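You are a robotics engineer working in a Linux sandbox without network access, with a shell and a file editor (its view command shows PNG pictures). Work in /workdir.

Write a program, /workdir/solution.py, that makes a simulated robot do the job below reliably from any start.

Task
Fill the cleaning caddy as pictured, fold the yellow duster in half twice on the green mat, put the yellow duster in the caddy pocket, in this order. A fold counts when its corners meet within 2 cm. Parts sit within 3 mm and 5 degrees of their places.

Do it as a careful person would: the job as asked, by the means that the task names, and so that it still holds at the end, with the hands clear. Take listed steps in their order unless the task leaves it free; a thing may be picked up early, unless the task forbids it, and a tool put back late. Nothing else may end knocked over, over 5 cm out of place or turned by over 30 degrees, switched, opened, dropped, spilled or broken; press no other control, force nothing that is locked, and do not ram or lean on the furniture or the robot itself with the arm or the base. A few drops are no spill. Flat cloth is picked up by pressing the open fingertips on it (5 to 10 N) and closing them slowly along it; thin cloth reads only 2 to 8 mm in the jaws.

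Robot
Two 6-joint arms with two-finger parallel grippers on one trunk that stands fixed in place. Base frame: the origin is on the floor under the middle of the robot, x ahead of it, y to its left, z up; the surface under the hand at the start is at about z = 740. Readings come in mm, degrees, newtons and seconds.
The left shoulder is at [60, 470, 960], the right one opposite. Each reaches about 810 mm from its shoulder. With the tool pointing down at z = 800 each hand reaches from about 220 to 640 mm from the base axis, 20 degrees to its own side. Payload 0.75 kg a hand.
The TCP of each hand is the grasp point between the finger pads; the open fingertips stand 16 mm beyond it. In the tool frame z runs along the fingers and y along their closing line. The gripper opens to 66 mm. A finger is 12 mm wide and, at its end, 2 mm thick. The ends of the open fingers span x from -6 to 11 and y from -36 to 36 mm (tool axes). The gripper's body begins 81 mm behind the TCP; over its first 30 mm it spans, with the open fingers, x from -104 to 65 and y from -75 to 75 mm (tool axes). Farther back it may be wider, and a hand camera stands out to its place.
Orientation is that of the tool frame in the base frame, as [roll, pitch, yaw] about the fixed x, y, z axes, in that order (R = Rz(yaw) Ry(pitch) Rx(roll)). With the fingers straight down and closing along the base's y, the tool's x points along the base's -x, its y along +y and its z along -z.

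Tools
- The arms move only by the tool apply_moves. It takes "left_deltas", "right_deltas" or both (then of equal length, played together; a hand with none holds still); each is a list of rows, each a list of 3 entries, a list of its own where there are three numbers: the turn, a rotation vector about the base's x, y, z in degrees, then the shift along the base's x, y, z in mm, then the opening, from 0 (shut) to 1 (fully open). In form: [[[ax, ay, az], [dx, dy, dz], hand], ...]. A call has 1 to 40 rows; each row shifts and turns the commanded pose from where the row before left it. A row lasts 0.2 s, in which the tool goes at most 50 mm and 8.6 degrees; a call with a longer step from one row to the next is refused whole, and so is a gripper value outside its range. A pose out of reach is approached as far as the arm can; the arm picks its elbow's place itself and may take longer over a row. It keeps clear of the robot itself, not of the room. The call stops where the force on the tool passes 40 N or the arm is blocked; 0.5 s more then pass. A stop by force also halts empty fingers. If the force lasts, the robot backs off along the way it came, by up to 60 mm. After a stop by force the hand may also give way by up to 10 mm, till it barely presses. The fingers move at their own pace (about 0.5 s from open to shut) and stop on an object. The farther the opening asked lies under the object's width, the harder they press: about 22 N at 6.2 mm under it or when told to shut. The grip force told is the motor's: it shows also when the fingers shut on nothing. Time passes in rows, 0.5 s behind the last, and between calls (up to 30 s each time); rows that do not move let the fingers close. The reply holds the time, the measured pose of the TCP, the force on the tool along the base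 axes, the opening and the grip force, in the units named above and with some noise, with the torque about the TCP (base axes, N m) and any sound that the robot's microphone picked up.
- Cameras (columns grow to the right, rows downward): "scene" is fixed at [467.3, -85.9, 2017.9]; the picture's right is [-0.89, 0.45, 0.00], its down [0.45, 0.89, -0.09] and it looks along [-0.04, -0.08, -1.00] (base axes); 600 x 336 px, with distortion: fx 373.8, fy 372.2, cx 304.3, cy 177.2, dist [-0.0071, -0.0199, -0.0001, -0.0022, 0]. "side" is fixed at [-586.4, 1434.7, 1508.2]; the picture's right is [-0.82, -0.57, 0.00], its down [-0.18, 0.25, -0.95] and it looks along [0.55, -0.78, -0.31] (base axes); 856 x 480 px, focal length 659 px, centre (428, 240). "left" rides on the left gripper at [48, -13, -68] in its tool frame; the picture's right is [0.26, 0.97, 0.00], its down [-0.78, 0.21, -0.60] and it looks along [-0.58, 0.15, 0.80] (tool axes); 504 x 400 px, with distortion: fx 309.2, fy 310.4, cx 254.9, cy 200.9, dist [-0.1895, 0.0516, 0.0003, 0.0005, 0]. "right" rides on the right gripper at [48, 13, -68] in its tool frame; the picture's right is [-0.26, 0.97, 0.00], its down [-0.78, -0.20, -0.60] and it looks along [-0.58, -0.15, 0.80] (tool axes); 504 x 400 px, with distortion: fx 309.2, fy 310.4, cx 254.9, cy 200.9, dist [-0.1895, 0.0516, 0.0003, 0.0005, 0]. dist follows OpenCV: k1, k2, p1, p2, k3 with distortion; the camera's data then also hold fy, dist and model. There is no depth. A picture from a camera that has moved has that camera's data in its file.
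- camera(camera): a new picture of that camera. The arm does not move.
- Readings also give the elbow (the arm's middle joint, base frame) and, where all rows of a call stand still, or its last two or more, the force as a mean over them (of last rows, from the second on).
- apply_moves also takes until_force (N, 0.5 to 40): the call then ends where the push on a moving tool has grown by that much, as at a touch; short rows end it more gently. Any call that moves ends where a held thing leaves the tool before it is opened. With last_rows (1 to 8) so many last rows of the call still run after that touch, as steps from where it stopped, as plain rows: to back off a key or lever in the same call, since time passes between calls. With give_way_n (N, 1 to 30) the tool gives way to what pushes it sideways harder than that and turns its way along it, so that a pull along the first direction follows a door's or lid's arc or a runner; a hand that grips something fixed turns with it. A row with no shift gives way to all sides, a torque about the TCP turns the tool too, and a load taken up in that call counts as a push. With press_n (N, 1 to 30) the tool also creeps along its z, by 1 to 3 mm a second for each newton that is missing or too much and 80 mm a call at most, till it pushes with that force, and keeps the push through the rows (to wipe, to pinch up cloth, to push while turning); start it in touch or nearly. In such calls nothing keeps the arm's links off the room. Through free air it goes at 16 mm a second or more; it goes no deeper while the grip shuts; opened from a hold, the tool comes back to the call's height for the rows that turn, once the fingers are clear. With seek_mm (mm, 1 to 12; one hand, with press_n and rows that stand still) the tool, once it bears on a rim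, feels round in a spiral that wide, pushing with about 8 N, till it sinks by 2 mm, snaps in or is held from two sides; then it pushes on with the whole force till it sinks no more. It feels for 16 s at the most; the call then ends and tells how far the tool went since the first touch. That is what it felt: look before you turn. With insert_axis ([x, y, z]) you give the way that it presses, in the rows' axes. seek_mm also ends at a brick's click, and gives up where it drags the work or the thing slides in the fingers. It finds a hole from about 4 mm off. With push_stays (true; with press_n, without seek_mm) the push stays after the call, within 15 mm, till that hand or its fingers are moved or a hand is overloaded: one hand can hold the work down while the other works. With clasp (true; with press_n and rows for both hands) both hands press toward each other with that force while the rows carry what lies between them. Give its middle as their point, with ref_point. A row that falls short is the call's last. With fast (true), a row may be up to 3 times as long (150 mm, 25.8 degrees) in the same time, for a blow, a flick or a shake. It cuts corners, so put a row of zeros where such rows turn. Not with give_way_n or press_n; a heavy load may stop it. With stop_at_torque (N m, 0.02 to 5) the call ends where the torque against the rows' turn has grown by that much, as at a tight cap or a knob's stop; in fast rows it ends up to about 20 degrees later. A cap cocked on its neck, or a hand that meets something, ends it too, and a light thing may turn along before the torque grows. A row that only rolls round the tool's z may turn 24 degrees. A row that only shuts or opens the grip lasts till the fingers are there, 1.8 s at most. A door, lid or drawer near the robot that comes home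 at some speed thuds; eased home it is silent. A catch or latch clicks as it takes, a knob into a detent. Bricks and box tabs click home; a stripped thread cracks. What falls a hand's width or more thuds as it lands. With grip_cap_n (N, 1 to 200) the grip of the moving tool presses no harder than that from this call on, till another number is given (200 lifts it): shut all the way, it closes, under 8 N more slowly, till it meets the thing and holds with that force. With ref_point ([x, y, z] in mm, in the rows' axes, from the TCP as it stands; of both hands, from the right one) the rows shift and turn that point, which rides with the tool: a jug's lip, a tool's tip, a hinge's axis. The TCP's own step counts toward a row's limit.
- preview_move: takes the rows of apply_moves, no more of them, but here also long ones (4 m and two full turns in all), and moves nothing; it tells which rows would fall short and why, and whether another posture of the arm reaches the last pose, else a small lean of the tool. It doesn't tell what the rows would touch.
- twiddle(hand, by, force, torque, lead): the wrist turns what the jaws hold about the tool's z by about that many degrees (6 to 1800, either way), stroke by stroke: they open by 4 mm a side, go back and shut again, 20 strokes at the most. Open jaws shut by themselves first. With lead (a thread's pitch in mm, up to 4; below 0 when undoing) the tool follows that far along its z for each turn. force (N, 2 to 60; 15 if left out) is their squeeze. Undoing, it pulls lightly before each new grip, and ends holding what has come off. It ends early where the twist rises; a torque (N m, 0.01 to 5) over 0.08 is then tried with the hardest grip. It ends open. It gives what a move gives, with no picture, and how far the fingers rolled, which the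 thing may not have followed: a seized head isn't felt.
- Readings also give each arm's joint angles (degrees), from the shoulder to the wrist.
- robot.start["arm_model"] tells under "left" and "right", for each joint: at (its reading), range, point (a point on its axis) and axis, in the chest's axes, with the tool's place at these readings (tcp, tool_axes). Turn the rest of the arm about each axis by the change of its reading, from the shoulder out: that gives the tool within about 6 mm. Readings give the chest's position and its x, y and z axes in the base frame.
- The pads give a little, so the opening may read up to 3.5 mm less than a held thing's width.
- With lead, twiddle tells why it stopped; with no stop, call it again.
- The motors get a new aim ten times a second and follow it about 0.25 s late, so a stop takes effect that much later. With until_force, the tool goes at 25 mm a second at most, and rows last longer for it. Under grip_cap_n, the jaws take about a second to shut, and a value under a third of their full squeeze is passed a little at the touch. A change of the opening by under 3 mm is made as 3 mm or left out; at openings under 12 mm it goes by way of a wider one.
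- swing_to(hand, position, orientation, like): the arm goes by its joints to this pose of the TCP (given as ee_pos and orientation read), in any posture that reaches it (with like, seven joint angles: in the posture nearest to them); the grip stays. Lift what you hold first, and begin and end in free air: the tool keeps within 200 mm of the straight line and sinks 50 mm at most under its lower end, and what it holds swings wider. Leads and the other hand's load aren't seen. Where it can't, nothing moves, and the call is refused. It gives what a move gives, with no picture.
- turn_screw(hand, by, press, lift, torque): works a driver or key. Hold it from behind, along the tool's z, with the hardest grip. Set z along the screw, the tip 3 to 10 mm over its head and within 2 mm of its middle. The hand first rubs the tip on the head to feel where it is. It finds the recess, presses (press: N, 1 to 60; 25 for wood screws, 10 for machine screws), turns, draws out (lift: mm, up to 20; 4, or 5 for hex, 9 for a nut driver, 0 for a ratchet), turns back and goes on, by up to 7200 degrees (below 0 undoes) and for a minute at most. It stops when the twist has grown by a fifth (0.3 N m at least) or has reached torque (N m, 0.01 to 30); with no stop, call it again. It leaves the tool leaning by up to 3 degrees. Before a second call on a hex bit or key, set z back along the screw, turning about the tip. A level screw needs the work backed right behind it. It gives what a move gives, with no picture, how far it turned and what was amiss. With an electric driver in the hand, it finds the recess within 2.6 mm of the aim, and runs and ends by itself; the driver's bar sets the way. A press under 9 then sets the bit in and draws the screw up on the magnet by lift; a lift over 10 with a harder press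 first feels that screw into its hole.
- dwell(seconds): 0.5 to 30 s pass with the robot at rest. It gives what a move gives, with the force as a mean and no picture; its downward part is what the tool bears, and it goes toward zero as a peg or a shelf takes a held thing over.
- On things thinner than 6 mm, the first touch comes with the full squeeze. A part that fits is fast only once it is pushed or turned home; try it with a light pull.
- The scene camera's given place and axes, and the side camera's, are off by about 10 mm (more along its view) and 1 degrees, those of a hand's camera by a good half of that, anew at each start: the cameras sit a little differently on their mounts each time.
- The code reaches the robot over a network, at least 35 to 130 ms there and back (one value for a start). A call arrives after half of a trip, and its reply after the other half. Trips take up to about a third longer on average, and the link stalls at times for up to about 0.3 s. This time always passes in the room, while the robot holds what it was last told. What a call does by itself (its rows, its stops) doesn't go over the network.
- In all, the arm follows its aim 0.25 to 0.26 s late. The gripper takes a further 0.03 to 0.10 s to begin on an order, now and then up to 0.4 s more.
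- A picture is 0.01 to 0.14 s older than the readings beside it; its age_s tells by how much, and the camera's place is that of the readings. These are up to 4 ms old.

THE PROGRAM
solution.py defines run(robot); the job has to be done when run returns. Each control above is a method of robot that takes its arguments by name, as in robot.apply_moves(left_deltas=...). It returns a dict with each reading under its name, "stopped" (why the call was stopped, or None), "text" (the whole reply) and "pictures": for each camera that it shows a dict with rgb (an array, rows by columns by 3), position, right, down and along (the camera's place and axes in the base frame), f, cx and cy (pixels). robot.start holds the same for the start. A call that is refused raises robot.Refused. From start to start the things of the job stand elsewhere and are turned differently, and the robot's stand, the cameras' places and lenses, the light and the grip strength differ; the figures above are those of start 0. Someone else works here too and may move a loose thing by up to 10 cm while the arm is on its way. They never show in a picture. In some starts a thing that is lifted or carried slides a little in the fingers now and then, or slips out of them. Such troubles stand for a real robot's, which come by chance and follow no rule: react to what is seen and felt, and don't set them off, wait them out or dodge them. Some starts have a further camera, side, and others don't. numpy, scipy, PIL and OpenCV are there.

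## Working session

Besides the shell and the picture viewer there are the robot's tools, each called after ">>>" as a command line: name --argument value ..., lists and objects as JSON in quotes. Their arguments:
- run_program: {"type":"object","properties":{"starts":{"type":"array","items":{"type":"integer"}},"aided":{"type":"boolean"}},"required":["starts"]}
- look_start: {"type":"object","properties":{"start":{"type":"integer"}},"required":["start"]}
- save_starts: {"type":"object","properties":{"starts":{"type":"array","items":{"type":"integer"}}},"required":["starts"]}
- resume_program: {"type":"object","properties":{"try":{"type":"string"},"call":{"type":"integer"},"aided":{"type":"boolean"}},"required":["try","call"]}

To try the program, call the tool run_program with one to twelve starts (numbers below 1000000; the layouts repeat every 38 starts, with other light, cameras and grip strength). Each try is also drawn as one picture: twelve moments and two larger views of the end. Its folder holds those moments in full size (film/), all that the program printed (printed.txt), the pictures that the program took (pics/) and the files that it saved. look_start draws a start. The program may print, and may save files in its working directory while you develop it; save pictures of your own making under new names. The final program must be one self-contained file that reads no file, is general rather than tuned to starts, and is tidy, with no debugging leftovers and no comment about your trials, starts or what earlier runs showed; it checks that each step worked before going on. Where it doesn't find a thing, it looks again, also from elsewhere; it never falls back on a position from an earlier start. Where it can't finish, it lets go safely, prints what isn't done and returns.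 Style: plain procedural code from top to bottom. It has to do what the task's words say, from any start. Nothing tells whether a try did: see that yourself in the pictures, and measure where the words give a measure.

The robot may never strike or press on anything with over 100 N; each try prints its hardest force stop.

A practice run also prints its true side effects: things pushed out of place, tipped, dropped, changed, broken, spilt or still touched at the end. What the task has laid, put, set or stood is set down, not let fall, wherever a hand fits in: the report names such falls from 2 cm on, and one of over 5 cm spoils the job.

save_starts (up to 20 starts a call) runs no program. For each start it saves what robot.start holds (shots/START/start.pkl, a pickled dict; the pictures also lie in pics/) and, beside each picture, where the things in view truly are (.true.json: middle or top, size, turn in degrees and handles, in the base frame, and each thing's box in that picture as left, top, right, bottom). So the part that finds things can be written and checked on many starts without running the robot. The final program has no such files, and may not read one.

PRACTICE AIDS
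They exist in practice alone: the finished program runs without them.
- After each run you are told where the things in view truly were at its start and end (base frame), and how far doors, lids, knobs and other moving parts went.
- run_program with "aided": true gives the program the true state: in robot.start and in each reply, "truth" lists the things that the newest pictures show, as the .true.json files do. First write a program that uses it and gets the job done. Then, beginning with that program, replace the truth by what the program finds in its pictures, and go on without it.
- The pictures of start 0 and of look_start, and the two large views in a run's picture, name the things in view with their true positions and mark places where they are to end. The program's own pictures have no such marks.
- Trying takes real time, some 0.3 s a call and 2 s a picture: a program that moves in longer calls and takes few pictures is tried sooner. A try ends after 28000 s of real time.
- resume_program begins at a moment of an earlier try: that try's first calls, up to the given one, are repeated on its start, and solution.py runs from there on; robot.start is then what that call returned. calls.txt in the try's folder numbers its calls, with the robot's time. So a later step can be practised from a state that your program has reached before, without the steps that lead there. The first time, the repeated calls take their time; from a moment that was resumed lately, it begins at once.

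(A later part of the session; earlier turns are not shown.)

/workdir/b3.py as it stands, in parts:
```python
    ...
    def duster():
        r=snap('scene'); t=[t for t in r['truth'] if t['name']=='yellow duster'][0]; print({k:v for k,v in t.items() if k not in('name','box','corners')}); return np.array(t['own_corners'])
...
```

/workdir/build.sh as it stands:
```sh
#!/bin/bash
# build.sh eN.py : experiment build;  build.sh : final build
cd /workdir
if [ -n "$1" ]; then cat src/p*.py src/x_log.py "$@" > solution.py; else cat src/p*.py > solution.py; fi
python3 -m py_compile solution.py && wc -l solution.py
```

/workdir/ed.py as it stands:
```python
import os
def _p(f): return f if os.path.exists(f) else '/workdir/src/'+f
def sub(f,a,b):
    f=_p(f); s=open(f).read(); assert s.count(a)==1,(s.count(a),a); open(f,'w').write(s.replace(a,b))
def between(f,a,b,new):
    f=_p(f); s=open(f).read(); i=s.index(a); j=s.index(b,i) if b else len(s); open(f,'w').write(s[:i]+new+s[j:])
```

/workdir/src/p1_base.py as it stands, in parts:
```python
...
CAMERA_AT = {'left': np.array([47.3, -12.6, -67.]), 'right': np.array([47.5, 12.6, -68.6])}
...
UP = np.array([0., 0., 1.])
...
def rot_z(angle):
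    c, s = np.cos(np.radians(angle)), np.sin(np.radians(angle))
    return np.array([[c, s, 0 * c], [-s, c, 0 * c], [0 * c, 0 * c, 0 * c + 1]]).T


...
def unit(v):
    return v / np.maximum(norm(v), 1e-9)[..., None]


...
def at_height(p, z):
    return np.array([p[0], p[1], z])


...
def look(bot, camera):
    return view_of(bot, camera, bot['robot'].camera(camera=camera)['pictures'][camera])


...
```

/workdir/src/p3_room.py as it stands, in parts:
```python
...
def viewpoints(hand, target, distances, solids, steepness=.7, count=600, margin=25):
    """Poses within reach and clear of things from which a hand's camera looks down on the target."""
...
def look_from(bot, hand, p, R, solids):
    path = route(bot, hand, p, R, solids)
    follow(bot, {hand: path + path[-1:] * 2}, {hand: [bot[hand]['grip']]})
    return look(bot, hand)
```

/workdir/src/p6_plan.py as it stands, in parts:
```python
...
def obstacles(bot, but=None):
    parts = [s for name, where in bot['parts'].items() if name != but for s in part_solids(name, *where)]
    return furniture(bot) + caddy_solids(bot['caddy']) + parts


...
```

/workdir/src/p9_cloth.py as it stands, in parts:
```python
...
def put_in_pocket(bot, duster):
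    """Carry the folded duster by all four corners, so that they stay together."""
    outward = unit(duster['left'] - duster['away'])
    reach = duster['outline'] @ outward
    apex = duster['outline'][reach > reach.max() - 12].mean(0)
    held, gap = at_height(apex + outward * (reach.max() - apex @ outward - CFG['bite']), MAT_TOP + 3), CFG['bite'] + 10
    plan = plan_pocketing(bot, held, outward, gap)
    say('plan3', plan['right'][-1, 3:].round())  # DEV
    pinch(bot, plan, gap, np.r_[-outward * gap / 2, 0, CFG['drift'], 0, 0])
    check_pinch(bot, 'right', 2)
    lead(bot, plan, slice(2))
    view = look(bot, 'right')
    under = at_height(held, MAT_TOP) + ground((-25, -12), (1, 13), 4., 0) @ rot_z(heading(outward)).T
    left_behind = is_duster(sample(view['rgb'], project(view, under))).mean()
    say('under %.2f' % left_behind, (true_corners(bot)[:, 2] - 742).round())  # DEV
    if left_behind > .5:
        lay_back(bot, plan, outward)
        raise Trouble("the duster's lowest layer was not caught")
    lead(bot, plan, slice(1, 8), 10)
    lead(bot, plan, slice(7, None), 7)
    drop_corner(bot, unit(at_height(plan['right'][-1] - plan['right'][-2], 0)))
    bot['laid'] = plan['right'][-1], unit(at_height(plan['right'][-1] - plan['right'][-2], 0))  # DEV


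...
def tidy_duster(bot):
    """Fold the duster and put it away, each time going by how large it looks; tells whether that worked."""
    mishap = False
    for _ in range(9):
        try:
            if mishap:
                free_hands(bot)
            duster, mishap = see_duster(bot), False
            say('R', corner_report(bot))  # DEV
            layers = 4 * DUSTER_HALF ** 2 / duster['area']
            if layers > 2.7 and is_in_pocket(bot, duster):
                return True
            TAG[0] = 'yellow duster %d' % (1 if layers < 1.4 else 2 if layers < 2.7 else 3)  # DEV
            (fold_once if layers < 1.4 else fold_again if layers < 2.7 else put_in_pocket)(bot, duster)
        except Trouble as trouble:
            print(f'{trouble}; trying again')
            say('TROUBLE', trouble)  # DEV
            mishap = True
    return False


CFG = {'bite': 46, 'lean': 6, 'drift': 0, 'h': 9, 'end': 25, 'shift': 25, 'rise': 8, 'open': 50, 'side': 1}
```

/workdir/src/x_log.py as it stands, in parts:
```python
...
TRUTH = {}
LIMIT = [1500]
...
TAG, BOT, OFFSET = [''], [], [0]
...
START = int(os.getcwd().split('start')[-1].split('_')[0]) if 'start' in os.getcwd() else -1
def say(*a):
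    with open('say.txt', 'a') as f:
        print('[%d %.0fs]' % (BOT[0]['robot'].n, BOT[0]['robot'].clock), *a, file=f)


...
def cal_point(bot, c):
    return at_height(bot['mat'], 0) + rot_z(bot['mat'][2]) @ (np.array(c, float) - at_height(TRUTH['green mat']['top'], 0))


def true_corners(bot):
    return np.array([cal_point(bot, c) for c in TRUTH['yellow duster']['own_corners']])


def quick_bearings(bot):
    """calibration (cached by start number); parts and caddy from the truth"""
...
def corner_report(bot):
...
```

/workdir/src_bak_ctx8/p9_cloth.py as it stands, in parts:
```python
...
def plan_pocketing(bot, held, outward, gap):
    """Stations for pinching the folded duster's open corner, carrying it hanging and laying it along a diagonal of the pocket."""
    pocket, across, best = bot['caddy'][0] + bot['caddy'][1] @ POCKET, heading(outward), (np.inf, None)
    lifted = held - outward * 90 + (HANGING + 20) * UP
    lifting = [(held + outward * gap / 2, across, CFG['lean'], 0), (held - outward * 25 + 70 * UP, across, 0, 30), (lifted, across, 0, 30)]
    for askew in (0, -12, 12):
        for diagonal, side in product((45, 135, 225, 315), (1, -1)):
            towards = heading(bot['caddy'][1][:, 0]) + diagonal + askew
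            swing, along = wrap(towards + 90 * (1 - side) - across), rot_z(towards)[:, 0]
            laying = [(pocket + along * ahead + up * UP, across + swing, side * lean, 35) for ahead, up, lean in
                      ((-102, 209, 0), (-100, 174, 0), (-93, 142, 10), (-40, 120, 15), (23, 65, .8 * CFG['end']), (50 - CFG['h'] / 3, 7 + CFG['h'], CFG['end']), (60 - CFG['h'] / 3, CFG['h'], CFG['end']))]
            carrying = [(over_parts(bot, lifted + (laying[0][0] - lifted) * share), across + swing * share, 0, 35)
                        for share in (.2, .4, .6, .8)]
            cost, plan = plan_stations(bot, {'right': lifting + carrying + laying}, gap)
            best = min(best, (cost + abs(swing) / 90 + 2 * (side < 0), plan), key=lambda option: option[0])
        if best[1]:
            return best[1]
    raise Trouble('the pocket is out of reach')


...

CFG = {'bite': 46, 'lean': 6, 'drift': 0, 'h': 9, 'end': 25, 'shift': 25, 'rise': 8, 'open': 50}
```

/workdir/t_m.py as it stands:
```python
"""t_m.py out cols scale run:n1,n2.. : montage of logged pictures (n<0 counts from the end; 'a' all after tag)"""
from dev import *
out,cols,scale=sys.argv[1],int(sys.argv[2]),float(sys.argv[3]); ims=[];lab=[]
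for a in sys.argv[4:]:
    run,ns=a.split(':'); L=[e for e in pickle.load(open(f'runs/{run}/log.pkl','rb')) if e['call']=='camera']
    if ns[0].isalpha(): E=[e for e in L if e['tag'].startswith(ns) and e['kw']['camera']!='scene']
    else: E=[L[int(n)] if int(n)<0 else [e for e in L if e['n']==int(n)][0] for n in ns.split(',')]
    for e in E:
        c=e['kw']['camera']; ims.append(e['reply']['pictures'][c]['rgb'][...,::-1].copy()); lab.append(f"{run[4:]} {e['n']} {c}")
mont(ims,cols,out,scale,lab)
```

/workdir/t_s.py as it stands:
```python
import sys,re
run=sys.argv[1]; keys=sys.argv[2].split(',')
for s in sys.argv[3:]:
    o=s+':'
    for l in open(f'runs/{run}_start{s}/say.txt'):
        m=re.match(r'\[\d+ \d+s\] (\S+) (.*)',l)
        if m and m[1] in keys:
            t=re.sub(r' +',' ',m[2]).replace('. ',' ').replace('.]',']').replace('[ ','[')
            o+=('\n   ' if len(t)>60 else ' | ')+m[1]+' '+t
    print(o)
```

```bash
cd /workdir; cat src/p3_room.py | sed -n 60,140p; sed -n '/^def facing/,/^def survey/p' src/p7_find.py | head -60
```

```text
def path_clearance(hand, path, gap, solids, load=()):
    points = np.concatenate([finger_points(gap), BODY[hand], np.reshape(load, (-1, 3))])
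    return distance_to(solids, np.array([p + points @ R.T for p, R in (forward(hand, q) for q in path)])).min()


def raised(hand, p, R, z):
    """The pose lifted to a height, and drawn towards the shoulder as far as the arm's reach demands."""
    p = at_height(p, max(p[2], z))
    for _ in range(40):
        if inverse(hand, p, R)[2] >= JOINT_LOW[2] - 1:
            break
        p = p + 5 * unit(at_height(SHOULDER[hand], p[2]) - p)
    return p, R


def route(bot, hand, p, R, solids, margin=20., pace=28.):
    """Joint angles that take a hand to a pose: directly if the way is free, else up, over and down."""
    here, goal, gap, load = pose(bot, hand), (p, R), bot[hand]['gap'], bot[hand]['load']
    margin = min(margin, *(clearance(hand, *end, gap, solids, load) - 1.5 for end in (here, goal)))
    best = (-np.inf, None)
    for z, back in ((0, 0), (880, 0), (920, 0), (960, 0), (1000, 0), (1000, 70), (1060, 70), (1060, 160)):
        first, last = (raised(hand, end[0] + back * unit(at_height(SHOULDER[hand] - end[0], 0)), end[1], z)
                       for end in (here, goal))
        path = arc(hand, inverse(hand, *first), inverse(hand, *last), pace)
        if z:
            path = line(hand, here, first, pace) + path + line(hand, last, goal, pace)
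        free = path_clearance(hand, path, gap, solids, load)
        if free > best[0]:
            best = (free, path)
        if free >= margin:
            break
    return best[1]


def unexplored(bot):
    """What the hands keep clear of while they don't know yet what stands on the table."""
    return furniture(bot) + [solid([500, 0, TABLE], [2000, 2000, 115])]


def parking_pose(hand):
    """A pose at a hand's own side, out of the other hand's way and out of the scene camera's view."""
    return SHOULDER[hand] + [210, -SENSE[hand] * 150, 60], tool_frame(-SENSE[hand] * 35)


def park(bot, hands, solids):
    follow(bot, {hand: route(bot, hand, *parking_pose(hand), solids) for hand in hands})


def viewpoint(hand, target, distance, R):
    """The pose with this turn of the tool at which its camera sees the target just above the open fingertips."""
    return target - R @ (CAMERA_AT[hand] + distance * turn(CAMERA_TURN[hand]) @ unit(np.array([0, -.2, 1]))), R


def viewpoints(hand, target, distances, solids, steepness=.7, count=600, margin=25):
    """Poses within reach and clear of things from which a hand's camera looks down on the target."""
    rng, found = np.random.default_rng(0), []
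    for _ in range(count):
        towards = heading(target - SHOULDER[hand]) + rng.uniform(-50, 50)
        R = tool_frame(towards, rng.uniform(-30, 60), rng.uniform(-170, 170))
        p, R = viewpoint(hand, target, rng.uniform(*distances), R)
        if (-unit(target - p - R @ CAMERA_AT[hand])[2] > steepness and joint_room(hand, p, R) > 5
                and clearance(hand, p, R, FULL_OPENING, solids) > margin):
            found.append((p, R))
    return found


def most_varied(hand, poses, count):
    """So many of the poses, as different in their joint angles as can be, in an order that is short to travel."""
    q = np.array([inverse(hand, *candidate) for candidate in poses]) / [25, 25, 35, 40, 30, 80]
    chosen = [int(np.argmin(q[:, 5]))]
    while len(chosen) < min(count, len(poses)):
        chosen.append(int(np.argmax(norm(q[:, None] - q[chosen]).min(1))))
    return [poses[i] for i in sorted(chosen, key=lambda i: q[i, 5])]


def look_from(bot, hand, p, R, solids):
    path = route(bot, hand, p, R, solids)
    follow(bot, {hand: path + path[-1:] * 2}, {hand: [bot[hand]['grip']]})
    return look(bot, hand)
def facing(hand, target, tilt=0., roll=0.):
    return tool_frame(heading(target - SHOULDER[hand]), tilt, roll)


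def on_ground(bot, points):
    """These points at the height of what lies under them: the table, the mat, the duster or the caddy."""
    known = bot['ground'][0]
    distance, nearest = cKDTree(known[:, :2]).query(points[:, :2])
    z = np.where(distance < 15, known[nearest, 2], TABLE)
    local = ((points - bot['caddy'][0]) @ bot['caddy'][1])[:, :2]
    z[np.all(np.abs(local) < CADDY_HALF, 1)] = TABLE + CADDY_HEIGHT
    z[np.all(np.abs(local - POCKET[:2]) < POCKET_HALF, 1)] = TABLE + CADDY_HEIGHT + POCKET[2]
    return np.c_[points[:, :2], z]


def pin_down(bot, name, views, where):
    """How well pictures bear out a part at rest near a rough pose, from 0 to 1, and its exact pose."""
    p, R = where
    p = at_height(p, on_ground(bot, middle_of(name, where)[None])[0, 2] + lift_of(name, R))
    spread = [8, 8, .5, .7, .7, 10 * ('size' in PARTS[name])] if is_standing(where) else [8, 8, 1.5, 2, 2, 10]
    p, R, in_sight, share = fit_part(name, views, p, R, other_parts(bot, name), spread)
    score = part_score(name, views, p[None], R)[0]
    say('   pin', name, p, 'n %d share %.2f score %.2f' % (in_sight, share, score), truth_off(bot, name, middle_of(name, (p, R))))  # DEV
    return share * (in_sight > 20 and score > .15), (p, R)


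def seek_part(bot, name, views, low, high, turns):
    """Search pictures for a part in an area, and note its pose if it is there."""
    score, p, R = search_part(name, views, on_ground(bot, ground(low, high, 5., 0).reshape(-1, 3)), turns)
    share, where = pin_down(bot, name, views, (p, R)) if score > .15 else (0, None)
    if share > .55:
        bot['parts'][name] = where
    return share > .55


def survey(bot):
```

```bash
cd /workdir; cp src_bak_ctx8/p9_cloth.py src/p9_cloth.py; python3 - <<'EOF'
from ed import *
f='src/p9_cloth.py'
sub(f,"product((45, 135, 225, 315), (1, -1))","product((45, 135, 225, 315), (1,))")
sub(f,"apex = duster['outline'][reach > reach.max() - 12].mean(0)\n","apex = duster['outline'][reach > reach.max() - 12].mean(0) + CFG['lat'] * np.cross(UP, outward)\n")
sub(f,"'open': 50}","'open': 50, 'lat': -5}")
sub(f,"    for _ in range(9):\n","    for _ in range(CFG.get('tries', 9)):\n")
EOF
cat > e24.py <<'EOF'
STARTS = [1, 4, 19, 20, 22, 7, 9, 13, 15, 16, 0, 2]
VARIANTS = [dict(bite=b, **r) for r in (dict(h=42, end=25, shift=25, rise=0, open=66), dict(h=25, end=5, shift=25, rise=0, open=66)) for b in (36, 41, 46)]


def close_ups(bot):
    target = true_corners(bot).mean(0)
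    outward = unit(at_height(target - cal_point(bot, TRUTH['yellow duster']['centre']), 0))
    poses = viewpoints('right', target, (105, 150), obstacles(bot), .3, 4000, 8)
    for angle in (-50, 50):
        wish = unit(-rot_z(angle) @ outward - .6 * UP)
        look_from(bot, 'right', *max(poses, key=lambda t: unit(target - t[0] - t[1] @ CAMERA_AT['right']) @ wish), obstacles(bot))


def experiment(bot):
    k = STARTS.index(START)
    LIMIT[0] = 230
    CFG.update(VARIANTS[k % 6], lean=5, drift=7, tries=3)
    say('cfg', CFG['bite'], CFG['h'])
    quick_bearings(bot)
    tidy_duster(bot)
    look(bot, 'scene')
    say('R', corner_report(bot))
    TAG[0] = 'close'
    close_ups(bot)
EOF
./build.sh e24.py
```

```text
2123 solution.py
```

>>> run_program --starts '[1,4,19,20,22,7,9,13,15,16,0,2]' --aided true

```text
start 1: the program ran to its end; ended at 163 s after 48 calls; force stops 0; side effects: none; picture: runs/039_start1/film.png
truly, at the start (base frame, mm): cleaning caddy middle [454.0, -427.0, 753.0], turned 91.0 degrees; contact spray can middle [535.0, 214.0, 792.0], turned -46.0 degrees; key polish bottle middle [466.0, 107.0, 788.0], turned 100.0 degrees; swab tube middle [693.0, 181.0, 782.0], turned 66.0 degrees; key brush middle [515.0, 309.0, 786.0], turned 68.0 degrees; head cleaner bottle middle [622.0, 248.0, 775.0], turned 74.0 degrees; fader grease pot middle [319.0, 132.0, 763.0], turned -145.0 degrees; dust blower middle [622.0, 160.0, 794.0], turned 43.0 degrees; cleaning cassette box middle [337.0, 254.0, 773.0], turned -65.0 degrees; screen wipes pack middle [390.0, 117.0, 770.0], turned 102.0 degrees; yellow duster middle [461.0, -136.0, 743.0], its own corners [[304.0, -2.0, 743.0], [326.0, -282.0, 744.0], [609.0, -265.0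, 743.0], [587.0, 15.0, 743.0]], 100% lying open; green mat top [460.0, -135.0, 742.0], turned -90.0 degrees; caddy pocket top [527.0, -427.0, 746.0], turned 91.0 degrees; yellow patch plug middle [387.0, 584.0, 745.0], turned -176.0 degrees; yellow patch plug middle [343.0, 584.0, 745.0], turned -177.0 degrees; modular synth middle [490.0, 755.0, 772.0], turned -90.0 degrees
truly, at the end (base frame, mm): cleaning caddy middle [454.0, -427.0, 753.0], turned 91.0 degrees; contact spray can middle [535.0, 214.0, 792.0], turned -46.0 degrees; key polish bottle middle [466.0, 107.0, 788.0], turned 100.0 degrees; swab tube middle [693.0, 181.0, 782.0], turned 66.0 degrees; key brush middle [515.0, 309.0, 786.0], turned 68.0 degrees; head cleaner bottle middle [622.0, 248.0, 775.0], turned 74.0 degrees; fader grease pot middle [319.0, 132.0, 763.0], turned -145.0 degrees; dust blower middle [622.0, 160.0, 794.0], turned 43.0 degrees; cleaning cassette box middle [337.0, 254.0, 773.0], turned -65.0 degrees; screen wipes pack middle [390.0, 117.0, 770.0], turned 102.0 degrees; yellow duster middle [384.0, -130.0, 747.0], its own corners [[314.0, -82.0, 743.0], [308.0, -84.0, 755.0], [297.0, -90.0, 754.0], [307.0, -101.0, 743.0]], 28% lying open; green mat top [460.0, -135.0, 742.0], turned -90.0 degrees; caddy pocket top [527.0, -427.0, 746.0], turned 91.0 degrees; yellow patch plug middle [343.0, 584.0, 745.0], turned -177.0 degrees; yellow patch plug middle [387.0, 584.0, 745.0], turned -176.0 degrees; yellow patch lead middle [365.0, 487.0, 742.0]
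the duster's lowest layer was not caught; trying again

start 4: the program ran to its end; ended at 184 s after 54 calls; force stops 0; side effects: none; picture: runs/039_start4/film.png
truly, at the start (base frame, mm): cleaning caddy middle [506.0, -346.0, 753.0], turned -80.0 degrees; contact spray can middle [547.0, 263.0, 792.0], turned 139.0 degrees; key polish bottle middle [698.0, 427.0, 788.0], turned -55.0 degrees; swab tube middle [631.0, 353.0, 782.0], turned -105.0 degrees; key brush middle [330.0, 244.0, 786.0], turned 56.0 degrees; head cleaner bottle middle [282.0, 333.0, 775.0], turned -39.0 degrees; fader grease pot middle [353.0, 305.0, 763.0], turned 107.0 degrees; dust blower middle [612.0, 463.0, 794.0], turned -40.0 degrees; cleaning cassette box middle [405.0, 398.0, 773.0], turned -111.0 degrees; screen wipes pack middle [467.0, 275.0, 770.0], turned 78.0 degrees; yellow duster middle [481.0, 18.0, 743.0], its own corners [[319.0, 145.0, 743.0], [352.0, -134.0, 744.0], [635.0, -105.0, 743.0], [601.0, 174.0, 743.0]], 100% lying open; green mat top [460.0, 15.0, 742.0], turned -90.0 degrees; caddy pocket top [434.0, -359.0, 746.0], turned -80.0 degrees
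truly, at the end (base frame, mm): cleaning caddy middle [506.0, -346.0, 753.0], turned -80.0 degrees; contact spray can middle [547.0, 263.0, 792.0], turned 139.0 degrees; key polish bottle middle [698.0, 427.0, 788.0], turned -55.0 degrees; swab tube middle [631.0, 353.0, 782.0], turned -105.0 degrees; key brush middle [330.0, 244.0, 786.0], turned 56.0 degrees; head cleaner bottle middle [282.0, 333.0, 775.0], turned -39.0 degrees; fader grease pot middle [353.0, 305.0, 763.0], turned 107.0 degrees; dust blower middle [612.0, 463.0, 794.0], turned -40.0 degrees; cleaning cassette box middle [405.0, 398.0, 773.0], turned -111.0 degrees; screen wipes pack middle [467.0, 275.0, 770.0], turned 78.0 degrees; yellow duster middle [442.0, -357.0, 751.0], its own corners [[366.0, -310.0, 747.0], [368.0, -311.0, 753.0], [360.0, -312.0, 750.0], [365.0, -320.0, 749.0]], 28% lying open; green mat top [460.0, 15.0, 742.0], turned -90.0 degrees; caddy pocket top [434.0, -359.0, 746.0], turned -80.0 degrees; yellow patch lead middle [365.0, 637.0, 742.0]; yellow patch plug middle [343.0, 734.0, 745.0], turned -177.0 degrees; yellow patch plug middle [387.0, 734.0, 745.0], turned -176.0 degrees

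start 19: the program ran to its end; ended at 201 s after 55 calls; force stops 0; side effects: none; picture: runs/039_start19/film.png
truly, at the start (base frame, mm): cleaning caddy middle [528.0, -528.0, 753.0], turned -82.0 degrees; contact spray can middle [281.0, 149.0, 792.0], turned 72.0 degrees; key polish bottle middle [514.0, 255.0, 788.0], turned 165.0 degrees; swab tube middle [446.0, 125.0, 782.0], turned 69.0 degrees; key brush middle [517.0, 108.0, 786.0], turned 135.0 degrees; head cleaner bottle middle [569.0, 129.0, 775.0], turned 9.0 degrees; fader grease pot middle [626.0, 246.0, 763.0], turned -4.0 degrees; dust blower middle [378.0, 120.0, 794.0], turned -99.0 degrees; cleaning cassette box middle [456.0, 211.0, 773.0], turned -86.0 degrees; screen wipes pack middle [404.0, 190.0, 770.0], turned -125.0 degrees; yellow duster middle [454.0, -145.0, 743.0], its own corners [[304.0, -3.0, 743.0], [311.0, -284.0, 744.0], [595.0, -282.0, 743.0], [588.0, -1.0, 743.0]], 100% lying open; green mat top [460.0, -135.0, 742.0], turned -90.0 degrees; caddy pocket top [455.0, -538.0, 746.0], turned -82.0 degrees; yellow patch plug middle [387.0, 584.0, 745.0], turned -176.0 degrees; yellow patch plug middle [343.0, 584.0, 745.0], turned -177.0 degrees; modular synth middle [490.0, 755.0, 772.0], turned -90.0 degrees
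truly, at the end (base frame, mm): cleaning caddy middle [528.0, -528.0, 753.0], turned -82.0 degrees; contact spray can middle [281.0, 149.0, 792.0], turned 72.0 degrees; key polish bottle middle [514.0, 255.0, 788.0], turned 165.0 degrees; swab tube middle [446.0, 125.0, 782.0], turned 69.0 degrees; key brush middle [517.0, 108.0, 786.0], turned 135.0 degrees; head cleaner bottle middle [569.0, 129.0, 775.0], turned 9.0 degrees; fader grease pot middle [626.0, 246.0, 763.0], turned -4.0 degrees; dust blower middle [378.0, 120.0, 794.0], turned -99.0 degrees; cleaning cassette box middle [456.0, 211.0, 773.0], turned -86.0 degrees; screen wipes pack middle [404.0, 190.0, 770.0], turned -125.0 degrees; yellow duster middle [457.0, -539.0, 750.0], its own corners [[402.0, -470.0, 747.0], [394.0, -471.0, 758.0], [385.0, -475.0, 750.0], [402.0, -495.0, 747.0]], 27% lying open; green mat top [460.0, -135.0, 742.0], turned -90.0 degrees; caddy pocket top [455.0, -538.0, 746.0], turned -82.0 degrees; yellow patch plug middle [343.0, 584.0, 745.0], turned -177.0 degrees; yellow patch plug middle [387.0, 584.0, 745.0], turned -176.0 degrees; yellow patch lead middle [365.0, 487.0, 742.0]

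start 20: the program ran to its end; ended at 161 s after 46 calls; force stops 0; side effects: none; picture: runs/039_start20/film.png
truly, at the start (base frame, mm): cleaning caddy middle [512.0, -436.0, 753.0], turned -85.0 degrees; contact spray can middle [564.0, 238.0, 792.0], turned 75.0 degrees; key polish bottle middle [525.0, 363.0, 788.0], turned 2.0 degrees; swab tube middle [696.0, 285.0, 782.0], turned 120.0 degrees; key brush middle [466.0, 152.0, 786.0], turned -76.0 degrees; head cleaner bottle middle [393.0, 396.0, 775.0], turned 44.0 degrees; fader grease pot middle [308.0, 193.0, 763.0], turned 118.0 degrees; dust blower middle [383.0, 169.0, 794.0], turned 176.0 degrees; cleaning cassette box middle [487.0, 240.0, 773.0], turned -116.0 degrees; screen wipes pack middle [308.0, 269.0, 770.0], turned 86.0 degrees; yellow duster middle [450.0, -109.0, 743.0], its own corners [[293.0, 25.0, 743.0], [315.0, -255.0, 744.0], [598.0, -238.0, 743.0], [576.0, 42.0, 743.0]], 100% lying open; green mat top [460.0, -85.0, 742.0], turned -90.0 degrees; caddy pocket top [439.0, -443.0, 746.0], turned -85.0 degrees; orange patch lead middle [455.0, 462.0, 742.0]; purple patch lead middle [545.0, 462.0, 742.0]; caddy leaflet middle [741.0, -66.0, 873.0], turned -89.0 degrees
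truly, at the end (base frame, mm): cleaning caddy middle [512.0, -436.0, 753.0], turned -85.0 degrees; contact spray can middle [564.0, 238.0, 792.0], turned 75.0 degrees; key polish bottle middle [525.0, 363.0, 788.0], turned 2.0 degrees; swab tube middle [696.0, 285.0, 782.0], turned 120.0 degrees; key brush middle [466.0, 152.0, 786.0], turned -76.0 degrees; head cleaner bottle middle [393.0, 396.0, 775.0], turned 44.0 degrees; fader grease pot middle [308.0, 193.0, 763.0], turned 118.0 degrees; dust blower middle [383.0, 169.0, 794.0], turned 176.0 degrees; cleaning cassette box middle [487.0, 240.0, 773.0], turned -116.0 degrees; screen wipes pack middle [308.0, 269.0, 770.0], turned 86.0 degrees; yellow duster middle [381.0, -129.0, 747.0], its own corners [[310.0, -82.0, 743.0], [304.0, -84.0, 755.0], [296.0, -85.0, 753.0], [306.0, -97.0, 743.0]], 28% lying open; green mat top [460.0, -85.0, 742.0], turned -90.0 degrees; caddy pocket top [439.0, -443.0, 746.0], turned -85.0 degrees; yellow patch plug middle [343.0, 634.0, 745.0], turned -177.0 degrees; yellow patch plug middle [387.0, 634.0, 745.0], turned -176.0 degrees; yellow patch lead middle [365.0, 537.0, 742.0]
the duster's lowest layer was not caught; trying again

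start 22: the program ran to its end; ended at 192 s after 51 calls; force stops 0; side effects: none; picture: runs/039_start22/film.png
truly, at the start (base frame, mm): cleaning caddy middle [495.0, -355.0, 753.0], turned -76.0 degrees; contact spray can middle [596.0, 337.0, 792.0], turned 48.0 degrees; key polish bottle middle [492.0, 408.0, 788.0], turned -14.0 degrees; swab tube middle [599.0, 433.0, 782.0], turned 35.0 degrees; key brush middle [703.0, 279.0, 786.0], turned 42.0 degrees; head cleaner bottle middle [428.0, 326.0, 775.0], turned -176.0 degrees; fader grease pot middle [308.0, 259.0, 763.0], turned -23.0 degrees; dust blower middle [685.0, 468.0, 794.0], turned 156.0 degrees; cleaning cassette box middle [297.0, 394.0, 773.0], turned -74.0 degrees; screen wipes pack middle [517.0, 243.0, 770.0], turned -168.0 degrees; yellow duster middle [448.0, 44.0, 743.0], its own corners [[297.0, 185.0, 743.0], [307.0, -96.0, 744.0], [590.0, -92.0, 743.0], [581.0, 189.0, 743.0]], 100% lying open; green mat top [460.0, 15.0, 742.0], turned -90.0 degrees; caddy pocket top [423.0, -374.0, 746.0], turned -76.0 degrees; yellow patch plug middle [343.0, 734.0, 745.0], turned -177.0 degrees; yellow patch plug middle [387.0, 734.0, 745.0], turned -176.0 degrees; yellow patch lead middle [365.0, 637.0, 742.0]
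truly, at the end (base frame, mm): cleaning caddy middle [495.0, -355.0, 753.0], turned -76.0 degrees; contact spray can middle [596.0, 337.0, 792.0], turned 48.0 degrees; key polish bottle middle [492.0, 408.0, 788.0], turned -14.0 degrees; swab tube middle [599.0, 433.0, 782.0], turned 35.0 degrees; key brush middle [703.0, 279.0, 786.0], turned 42.0 degrees; head cleaner bottle middle [428.0, 326.0, 775.0], turned -176.0 degrees; fader grease pot middle [308.0, 259.0, 763.0], turned -23.0 degrees; dust blower middle [685.0, 468.0, 794.0], turned 156.0 degrees; cleaning cassette box middle [297.0, 394.0, 773.0], turned -74.0 degrees; screen wipes pack middle [517.0, 243.0, 770.0], turned -168.0 degrees; yellow duster middle [430.0, -369.0, 750.0], its own corners [[354.0, -323.0, 747.0], [352.0, -326.0, 756.0], [347.0, -330.0, 754.0], [359.0, -339.0, 747.0]], 28% lying open; green mat top [460.0, 15.0, 742.0], turned -90.0 degrees; caddy pocket top [423.0, -374.0, 746.0], turned -76.0 degrees; yellow patch lead middle [365.0, 637.0, 742.0]; yellow patch plug middle [343.0, 734.0, 745.0], turned -177.0 degrees; yellow patch plug middle [387.0, 734.0, 745.0], turned -176.0 degrees

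start 7: the program ran to its end; ended at 174 s after 45 calls; force stops 0; side effects: none; picture: runs/039_start7/film.png
truly, at the start (base frame, mm): cleaning caddy middle [473.0, -357.0, 753.0], turned -84.0 degrees; contact spray can middle [543.0, 362.0, 792.0], turned 81.0 degrees; key polish bottle middle [475.0, 301.0, 788.0], turned -53.0 degrees; swab tube middle [368.0, 369.0, 782.0], turned -47.0 degrees; key brush middle [684.0, 293.0, 786.0], turned 179.0 degrees; head cleaner bottle middle [593.0, 316.0, 775.0], turned 91.0 degrees; fader grease pot middle [294.0, 228.0, 763.0], turned -141.0 degrees; dust blower middle [317.0, 438.0, 794.0], turned -31.0 degrees; cleaning cassette box middle [452.0, 413.0, 773.0], turned -81.0 degrees; screen wipes pack middle [392.0, 285.0, 770.0], turned 8.0 degrees; yellow duster middle [481.0, 5.0, 743.0], its own corners [[325.0, 140.0, 743.0], [345.0, -140.0, 744.0], [628.0, -125.0, 743.0], [608.0, 155.0, 743.0]], 100% lying open; green mat top [460.0, 15.0, 742.0], turned -90.0 degrees; caddy pocket top [400.0, -365.0, 746.0], turned -84.0 degrees
truly, at the end (base frame, mm): cleaning caddy middle [473.0, -357.0, 753.0], turned -84.0 degrees; contact spray can middle [543.0, 362.0, 792.0], turned 81.0 degrees; key polish bottle middle [475.0, 301.0, 788.0], turned -53.0 degrees; swab tube middle [368.0, 369.0, 782.0], turned -47.0 degrees; key brush middle [684.0, 293.0, 786.0], turned 179.0 degrees; head cleaner bottle middle [593.0, 316.0, 775.0], turned 91.0 degrees; fader grease pot middle [294.0, 228.0, 763.0], turned -141.0 degrees; dust blower middle [317.0, 438.0, 794.0], turned -31.0 degrees; cleaning cassette box middle [452.0, 413.0, 773.0], turned -81.0 degrees; screen wipes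 pack middle [392.0, 285.0, 770.0], turned 8.0 degrees; yellow duster middle [408.0, -358.0, 751.0], its own corners [[342.0, -301.0, 747.0], [337.0, -305.0, 759.0], [330.0, -308.0, 759.0], [343.0, -318.0, 747.0]], 28% lying open; green mat top [460.0, 15.0, 742.0], turned -90.0 degrees; caddy pocket top [400.0, -365.0, 746.0], turned -84.0 degrees; yellow patch lead middle [365.0, 637.0, 742.0]; yellow patch plug middle [343.0, 734.0, 745.0], turned -177.0 degrees; yellow patch plug middle [387.0, 734.0, 745.0], turned -176.0 degrees

start 9: the program ran to its end; ended at 187 s after 53 calls; force stops 0; side effects: none; picture: runs/039_start9/film.png
truly, at the start (base frame, mm): cleaning caddy middle [548.0, -442.0, 753.0], turned 100.0 degrees; contact spray can middle [321.0, 179.0, 792.0], turned 97.0 degrees; key polish bottle middle [556.0, 334.0, 788.0], turned 69.0 degrees; swab tube middle [721.0, 346.0, 782.0], turned -73.0 degrees; key brush middle [720.0, 283.0, 786.0], turned -155.0 degrees; head cleaner bottle middle [601.0, 258.0, 775.0], turned 149.0 degrees; fader grease pot middle [306.0, 303.0, 763.0], turned 7.0 degrees; dust blower middle [519.0, 171.0, 794.0], turned -111.0 degrees; cleaning cassette box middle [453.0, 266.0, 773.0], turned -44.0 degrees; screen wipes pack middle [298.0, 122.0, 771.0], turned -138.0 degrees; yellow duster middle [438.0, -76.0, 743.0], its own corners [[281.0, 58.0, 743.0], [303.0, -223.0, 744.0], [587.0, -204.0, 743.0], [564.0, 76.0, 743.0]], 100% lying open; green mat top [460.0, -85.0, 742.0], turned -90.0 degrees; caddy pocket top [621.0, -429.0, 746.0], turned 100.0 degrees; yellow patch plug middle [343.0, 634.0, 745.0], turned -177.0 degrees; yellow patch plug middle [387.0, 634.0,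 745.0], turned -176.0 degrees; modular synth middle [490.0, 805.0, 772.0], turned -90.0 degrees
truly, at the end (base frame, mm): cleaning caddy middle [548.0, -442.0, 753.0], turned 100.0 degrees; contact spray can middle [321.0, 179.0, 792.0], turned 97.0 degrees; key polish bottle middle [556.0, 334.0, 788.0], turned 69.0 degrees; swab tube middle [721.0, 346.0, 782.0], turned -73.0 degrees; key brush middle [720.0, 283.0, 786.0], turned -155.0 degrees; head cleaner bottle middle [601.0, 258.0, 775.0], turned 149.0 degrees; fader grease pot middle [306.0, 303.0, 763.0], turned 7.0 degrees; dust blower middle [519.0, 171.0, 794.0], turned -111.0 degrees; cleaning cassette box middle [453.0, 266.0, 773.0], turned -44.0 degrees; screen wipes pack middle [298.0, 122.0, 771.0], turned -138.0 degrees; yellow duster middle [629.0, -425.0, 750.0], its own corners [[555.0, -371.0, 747.0], [549.0, -380.0, 754.0], [543.0, -383.0, 750.0], [550.0, -394.0, 748.0]], 28% lying open; green mat top [460.0, -85.0, 742.0], turned -90.0 degrees; caddy pocket top [621.0, -429.0, 746.0], turned 100.0 degrees; yellow patch plug middle [343.0, 634.0, 745.0], turned -177.0 degrees; yellow patch plug middle [387.0, 634.0, 745.0], turned -176.0 degrees; yellow patch lead middle [365.0, 537.0, 742.0]

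start 13: the program ran to its end; ended at 181 s after 50 calls; force stops 0; side effects: none; picture: runs/039_start13/film.png
truly, at the start (base frame, mm): cleaning caddy middle [493.0, -381.0, 753.0], turned 98.0 degrees; contact spray can middle [501.0, 388.0, 792.0], turned 17.0 degrees; key polish bottle middle [542.0, 319.0, 788.0], turned 108.0 degrees; swab tube middle [539.0, 250.0, 782.0], turned -68.0 degrees; key brush middle [678.0, 272.0, 786.0], turned 136.0 degrees; head cleaner bottle middle [477.0, 281.0, 775.0], turned 9.0 degrees; fader grease pot middle [721.0, 402.0, 763.0], turned -109.0 degrees; dust blower middle [322.0, 346.0, 794.0], turned -117.0 degrees; cleaning cassette box middle [415.0, 317.0, 773.0], turned -89.0 degrees; screen wipes pack middle [359.0, 270.0, 770.0], turned -178.0 degrees; yellow duster middle [451.0, 4.0, 743.0], its own corners [[283.0, 124.0, 743.0], [330.0, -154.0, 744.0], [610.0, -111.0, 743.0], [563.0, 166.0, 743.0]], 100% lying open; green mat top [460.0, 15.0, 742.0], turned -90.0 degrees; caddy pocket top [566.0, -370.0, 746.0], turned 98.0 degrees
truly, at the end (base frame, mm): cleaning caddy middle [493.0, -381.0, 753.0], turned 98.0 degrees; contact spray can middle [501.0, 388.0, 792.0], turned 17.0 degrees; key polish bottle middle [542.0, 319.0, 788.0], turned 108.0 degrees; swab tube middle [539.0, 250.0, 782.0], turned -68.0 degrees; key brush middle [678.0, 272.0, 786.0], turned 136.0 degrees; head cleaner bottle middle [477.0, 281.0, 775.0], turned 9.0 degrees; fader grease pot middle [721.0, 402.0, 763.0], turned -109.0 degrees; dust blower middle [322.0, 346.0, 794.0], turned -117.0 degrees; cleaning cassette box middle [415.0, 317.0, 773.0], turned -89.0 degrees; screen wipes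 pack middle [359.0, 270.0, 770.0], turned -178.0 degrees; yellow duster middle [572.0, -371.0, 750.0], its own corners [[501.0, -315.0, 747.0], [503.0, -313.0, 753.0], [494.0, -316.0, 752.0], [501.0, -330.0, 748.0]], 29% lying open; green mat top [460.0, 15.0, 742.0], turned -90.0 degrees; caddy pocket top [566.0, -370.0, 746.0], turned 98.0 degrees; yellow patch lead middle [365.0, 637.0, 742.0]; orange patch plug middle [433.0, 659.0, 745.0], turned -177.0 degrees; orange patch lead middle [455.0, 562.0, 742.0]

start 15: the program ran to its end; ended at 185 s after 46 calls; force stops 0; side effects: none; picture: runs/039_start15/film.png
truly, at the start (base frame, mm): cleaning caddy middle [478.0, -471.0, 753.0], turned -85.0 degrees; contact spray can middle [483.0, 131.0, 792.0], turned -180.0 degrees; key polish bottle middle [694.0, 194.0, 788.0], turned -71.0 degrees; swab tube middle [296.0, 270.0, 782.0], turned 74.0 degrees; key brush middle [295.0, 156.0, 786.0], turned -83.0 degrees; head cleaner bottle middle [586.0, 341.0, 775.0], turned -116.0 degrees; fader grease pot middle [679.0, 410.0, 763.0], turned 124.0 degrees; dust blower middle [438.0, 189.0, 794.0], turned 171.0 degrees; cleaning cassette box middle [509.0, 281.0, 773.0], turned -68.0 degrees; screen wipes pack middle [363.0, 163.0, 770.0], turned -84.0 degrees; yellow duster middle [446.0, -95.0, 743.0], its own corners [[295.0, 46.0, 743.0], [305.0, -235.0, 744.0], [589.0, -230.0, 743.0], [578.0, 51.0, 743.0]], 100% lying open; green mat top [460.0, -85.0, 742.0], turned -90.0 degrees; caddy pocket top [405.0, -477.0, 746.0], turned -85.0 degrees; caddy leaflet middle [744.0, -85.0, 873.0], turned -90.0 degrees
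truly, at the end (base frame, mm): cleaning caddy middle [478.0, -471.0, 753.0], turned -85.0 degrees; contact spray can middle [483.0, 131.0, 792.0], turned -180.0 degrees; key polish bottle middle [694.0, 194.0, 788.0], turned -71.0 degrees; swab tube middle [296.0, 270.0, 782.0], turned 74.0 degrees; key brush middle [295.0, 156.0, 786.0], turned -83.0 degrees; head cleaner bottle middle [586.0, 341.0, 775.0], turned -116.0 degrees; fader grease pot middle [679.0, 410.0, 763.0], turned 124.0 degrees; dust blower middle [438.0, 189.0, 794.0], turned 171.0 degrees; cleaning cassette box middle [509.0, 281.0, 773.0], turned -68.0 degrees; screen wipes pack middle [363.0, 163.0, 770.0], turned -84.0 degrees; yellow duster middle [408.0, -478.0, 750.0], its own corners [[352.0, -409.0, 747.0], [343.0, -413.0, 757.0], [338.0, -415.0, 756.0], [349.0, -433.0, 747.0]], 28% lying open; green mat top [460.0, -85.0, 742.0], turned -90.0 degrees; caddy pocket top [405.0, -477.0, 746.0], turned -85.0 degrees; yellow patch plug middle [343.0, 634.0, 745.0], turned -177.0 degrees; yellow patch plug middle [387.0, 634.0, 745.0], turned -176.0 degrees; yellow patch lead middle [365.0, 537.0, 742.0]

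start 16: the program ran to its end; ended at 163 s after 48 calls; force stops 0; side effects: none; picture: runs/039_start16/film.png
truly, at the start (base frame, mm): cleaning caddy middle [643.0, -500.0, 753.0], turned 93.0 degrees; contact spray can middle [596.0, 102.0, 792.0], turned -62.0 degrees; key polish bottle middle [652.0, 298.0, 788.0], turned 128.0 degrees; swab tube middle [688.0, 204.0, 782.0], turned -22.0 degrees; key brush middle [485.0, 140.0, 786.0], turned -177.0 degrees; head cleaner bottle middle [680.0, 138.0, 775.0], turned 133.0 degrees; fader grease pot middle [395.0, 326.0, 763.0], turned 31.0 degrees; dust blower middle [574.0, 210.0, 794.0], turned -172.0 degrees; cleaning cassette box middle [422.0, 219.0, 773.0], turned -88.0 degrees; screen wipes pack middle [417.0, 117.0, 770.0], turned 65.0 degrees; yellow duster middle [511.0, -136.0, 743.0], its own corners [[354.0, -2.0, 743.0], [376.0, -282.0, 744.0], [659.0, -265.0, 743.0], [637.0, 15.0, 743.0]], 100% lying open; green mat top [510.0, -135.0, 742.0], turned -90.0 degrees; caddy pocket top [716.0, -496.0, 746.0], turned 93.0 degrees; yellow patch plug middle [393.0, 584.0, 745.0], turned -177.0 degrees; yellow patch plug middle [437.0, 584.0, 745.0], turned -176.0 degrees; modular synth middle [540.0, 755.0, 772.0], turned -90.0 degrees
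truly, at the end (base frame, mm): cleaning caddy middle [643.0, -500.0, 753.0], turned 93.0 degrees; contact spray can middle [596.0, 102.0, 792.0], turned -62.0 degrees; key polish bottle middle [652.0, 298.0, 788.0], turned 128.0 degrees; swab tube middle [688.0, 204.0, 782.0], turned -22.0 degrees; key brush middle [485.0, 140.0, 786.0], turned -177.0 degrees; head cleaner bottle middle [680.0, 138.0, 775.0], turned 133.0 degrees; fader grease pot middle [395.0, 326.0, 763.0], turned 31.0 degrees; dust blower middle [574.0, 210.0, 794.0], turned -172.0 degrees; cleaning cassette box middle [422.0, 219.0, 773.0], turned -88.0 degrees; screen wipes pack middle [417.0, 117.0, 770.0], turned 65.0 degrees; yellow duster middle [428.0, -131.0, 747.0], its own corners [[356.0, -87.0, 743.0], [347.0, -87.0, 756.0], [341.0, -86.0, 747.0], [351.0, -101.0, 745.0]], 28% lying open; green mat top [510.0, -135.0, 742.0], turned -90.0 degrees; caddy pocket top [716.0, -496.0, 746.0], turned 93.0 degrees; yellow patch plug middle [393.0, 584.0, 745.0], turned -177.0 degrees; yellow patch plug middle [437.0, 584.0, 745.0], turned -176.0 degrees; yellow patch lead middle [415.0, 487.0, 742.0]
the duster's lowest layer was not caught; trying again

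start 0: the program ran to its end; ended at 185 s after 50 calls; force stops 0; side effects: none; picture: runs/039_start0/film.png
truly, at the start (base frame, mm): cleaning caddy middle [496.0, -529.0, 753.0], turned -92.0 degrees; contact spray can middle [306.0, 272.0, 792.0], turned -56.0 degrees; key polish bottle middle [548.0, 134.0, 788.0], turned 142.0 degrees; swab tube middle [579.0, 216.0, 782.0], turned -48.0 degrees; key brush middle [475.0, 73.0, 786.0], turned -59.0 degrees; head cleaner bottle middle [617.0, 140.0, 775.0], turned -5.0 degrees; fader grease pot middle [309.0, 60.0, 763.0], turned -157.0 degrees; dust blower middle [489.0, 254.0, 794.0], turned -165.0 degrees; cleaning cassette box middle [459.0, 160.0, 773.0], turned -109.0 degrees; screen wipes pack middle [415.0, 66.0, 770.0], turned -98.0 degrees; yellow duster middle [414.0, -217.0, 743.0], its own corners [[252.0, -90.0, 743.0], [285.0, -369.0, 744.0], [567.0, -340.0, 743.0], [534.0, -61.0, 743.0]], 100% lying open; green mat top [410.0, -185.0, 742.0], turned -90.0 degrees; caddy pocket top [423.0, -527.0, 746.0], turned -92.0 degrees; modular synth middle [440.0, 705.0, 772.0], turned -90.0 degrees; yellow patch plug middle [337.0, 534.0, 745.0], turned -176.0 degrees; yellow patch plug middle [293.0, 534.0, 745.0], turned -177.0 degrees
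truly, at the end (base frame, mm): cleaning caddy middle [496.0, -529.0, 753.0], turned -92.0 degrees; contact spray can middle [306.0, 272.0, 792.0], turned -56.0 degrees; key polish bottle middle [548.0, 134.0, 788.0], turned 142.0 degrees; swab tube middle [579.0, 216.0, 782.0], turned -48.0 degrees; key brush middle [475.0, 73.0, 786.0], turned -59.0 degrees; head cleaner bottle middle [617.0, 140.0, 775.0], turned -5.0 degrees; fader grease pot middle [309.0, 60.0, 763.0], turned -157.0 degrees; dust blower middle [489.0, 254.0, 794.0], turned -165.0 degrees; cleaning cassette box middle [459.0, 160.0, 773.0], turned -109.0 degrees; screen wipes pack middle [415.0, 66.0, 770.0], turned -98.0 degrees; yellow duster middle [419.0, -526.0, 751.0], its own corners [[363.0, -454.0, 747.0], [369.0, -480.0, 756.0], [353.0, -469.0, 756.0], [359.0, -478.0, 747.0]], 27% lying open; green mat top [410.0, -185.0, 742.0], turned -90.0 degrees; caddy pocket top [423.0, -527.0, 746.0], turned -92.0 degrees; yellow patch plug middle [293.0, 534.0, 745.0], turned -177.0 degrees; yellow patch plug middle [337.0, 534.0, 745.0], turned -176.0 degrees; modular synth middle [440.0, 705.0, 772.0], turned -90.0 degrees

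start 2: the program ran to its end; ended at 193 s after 51 calls; force stops 0; side effects: none; picture: runs/039_start2/film.png
truly, at the start (base frame, mm): cleaning caddy middle [476.0, -413.0, 753.0], turned 97.0 degrees; contact spray can middle [777.0, 230.0, 792.0], turned 134.0 degrees; key polish bottle middle [531.0, 404.0, 788.0], turned -45.0 degrees; swab tube middle [747.0, 389.0, 782.0], turned 0.0 degrees; key brush middle [536.0, 268.0, 786.0], turned 174.0 degrees; head cleaner bottle middle [593.0, 230.0, 775.0], turned -6.0 degrees; fader grease pot middle [611.0, 324.0, 763.0], turned 71.0 degrees; dust blower middle [357.0, 399.0, 794.0], turned 70.0 degrees; cleaning cassette box middle [460.0, 236.0, 773.0], turned -110.0 degrees; screen wipes pack middle [439.0, 324.0, 770.0], turned 158.0 degrees; yellow duster middle [511.0, -36.0, 743.0], its own corners [[354.0, 98.0, 743.0], [376.0, -182.0, 744.0], [659.0, -165.0, 743.0], [637.0, 115.0, 743.0]], 100% lying open; green mat top [510.0, -35.0, 742.0], turned -90.0 degrees; caddy pocket top [548.0, -403.0, 746.0], turned 97.0 degrees; yellow patch plug middle [393.0, 684.0, 745.0], turned -177.0 degrees; yellow patch plug middle [437.0, 684.0, 745.0], turned -176.0 degrees; yellow patch lead middle [415.0, 587.0, 742.0]
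truly, at the end (base frame, mm): cleaning caddy middle [476.0, -413.0, 753.0], turned 97.0 degrees; contact spray can middle [777.0, 230.0, 792.0], turned 134.0 degrees; key polish bottle middle [531.0, 404.0, 788.0], turned -45.0 degrees; swab tube middle [747.0, 389.0, 782.0], turned 0.0 degrees; key brush middle [536.0, 268.0, 786.0], turned 174.0 degrees; head cleaner bottle middle [593.0, 230.0, 775.0], turned -6.0 degrees; fader grease pot middle [611.0, 324.0, 763.0], turned 71.0 degrees; dust blower middle [357.0, 399.0, 794.0], turned 70.0 degrees; cleaning cassette box middle [460.0, 236.0, 773.0], turned -110.0 degrees; screen wipes pack middle [439.0, 324.0, 770.0], turned 158.0 degrees; yellow duster middle [550.0, -404.0, 751.0], its own corners [[489.0, -342.0, 747.0], [486.0, -349.0, 759.0], [478.0, -345.0, 755.0], [490.0, -357.0, 747.0]], 28% lying open; green mat top [510.0, -35.0, 742.0], turned -90.0 degrees; caddy pocket top [548.0, -403.0, 746.0], turned 97.0 degrees; yellow patch plug middle [393.0, 684.0, 745.0], turned -177.0 degrees; yellow patch lead middle [415.0, 587.0, 742.0]; yellow patch plug middle [437.0, 684.0, 745.0], turned -176.0 degrees
```

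```bash
cd /workdir; python3 t_s.py 039 cfg,R,TROUBLE 1 9 20 16 4 13 22 0 19 15 7 2 | sed 's/| R pairs [0-9]* [0-9]* //g' | cut -c1-200; python3 t_r3s.py 039; python3 t_m.py v/a.png 4 0.8 039_start1:close 039_start4:close 039_start19:close 039_start15:close 039_start7:close 039_start2:close
```

```text
1: | cfg 36 42 | R [-2 -7 4] [-8 9 6] z749 max 17 | TROUBLE the duster's lowest layer was not caught | R [-4 -7 7] [-5 16 10] z755 max 22
9: | cfg 36 42 | R [-1 -5 4] [-12 5 4] z749 max 17 | R [-1 -8 4] [-11 12 5] z754 max 24
20: | cfg 36 25 | R [-2 -8 2] [-9 4 2] z749 max 14 | TROUBLE the duster's lowest layer was not caught | R [-4 -8 7] [-5 10 5] z755 max 19
16: | cfg 36 25 | R [-5 -10 3] [-7 7 3] z749 max 15 | TROUBLE the duster's lowest layer was not caught | R [-8 -10 6] [-4 11 2] z756 max 18
4: | cfg 41 42 | R [-1 -3 6] [-4 4 4] z749 max 11 | R [2 -2 6] [0 9 5] z753 max 10
13: | cfg 41 42 | R [-1 -6 4] [-6 8 4] z749 max 15 | R [0 -8 6] [3 15 8] z753 max 18
22: | cfg 41 25 | R [-3 -5 4] [-6 6 4] z749 max 12 | R [0 -12 3] [-4 8 6] z756 max 17
0: | cfg 41 25 | R [2 -8 2] [-15 8 5] z749 max 25 | R [22 9 19] [-15 5 3] z756 max 28
19: | cfg 46 42 | R [0 -2 2] [-11 4 5] z749 max 17 | R [-5 -23 4] [-6 11 9] z758 max 28
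15: | cfg 46 42 | R [-1 -5 5] [-14 4 2] z749 max 18 | R [-4 -18 2] [-9 10 5] z757 max 24
7: | cfg 46 25 | R [-4 -4 6] [-4 5 5] z749 max 13 | R [-2 -12 4] [-6 7 7] z759 max 20
2: | cfg 46 25 | R [-1 -7 4] [-11 2 2] z749 max 14 | R [2 -8 9] [-7 3 2] z759 max 19
  ok 39_0 g51 pre[ 19   9  18  16| -5  18] l4.8 t0> z3.5 l12.0 g5.3 x[  0   6] z[  3   1   8  11]
  ok 39_13 g51 pre[ 15   9  19  15| -3  11] l5.0 t0> z2.8 l11.8 g4.2 x[  2   2] z[  8   7  22  20]
  ok 39_15 g56 pre[ 16  12  22  17| -9   9] l5.1 t-0> z2.3 l12.0 g4.4 x[  3   1] z[  9   3  14  20]
  ok 39_19 g56 pre[ 19  17  20  19| -7   8] l4.9 t0> z2.3 l12.0 g4.8 x[  3   1] z[  9   3  12  26]
  ok 39_2 g56 pre[ 17  11  21  18| -6   7] l5.1 t-0> z2.7 l12.1 g4.2 x[  1   1] z[  8   4  12  20]
  ok 39_22 g51 pre[ 14  11  20  17| -6   6] l5.2 t0> z2.3 l12.1 g3.5 x[  1  -1] z[  8   4  10  22]
  ok 39_4 g51 pre[ 11   9  18  12| -1   8] l5.0 t-1> z2.4 l12.0 g4.6 x[  2   1] z[  6   6   7  20]
  ok 39_7 g56 pre[ 13  12  22  17| -4   4] l5.0 t-0> z2.4 l11.9 g4.6 x[  2   1] z[  8   4  10  22]
  ok 39_9 g46 pre[ 15  10  19  15| -8   9] l5.1 t0> z3.1 l11.9 g4.5 x[  2   2] z[  8   9  22  29]
MISS 39_1 g46 pre[ 12   7  17  13| -7  10] l5.1 t0> z3.5 l11.8 g3.6 x[ 21   3] z[  1   7  20  20]
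MISS 39_16 g46 pre[  8   3  16  13| -4  10] l4.8 t-15> z3.0 l11.4 g2.8 x[ 19   2] z[  1   7  21  31]
MISS 39_20 g46 pre[ 12   6  16  14| -3   9] l5.1 t-0> z2.9 l12.1 g4.1 x[ 21   3] z[  1   8  21  27]
```

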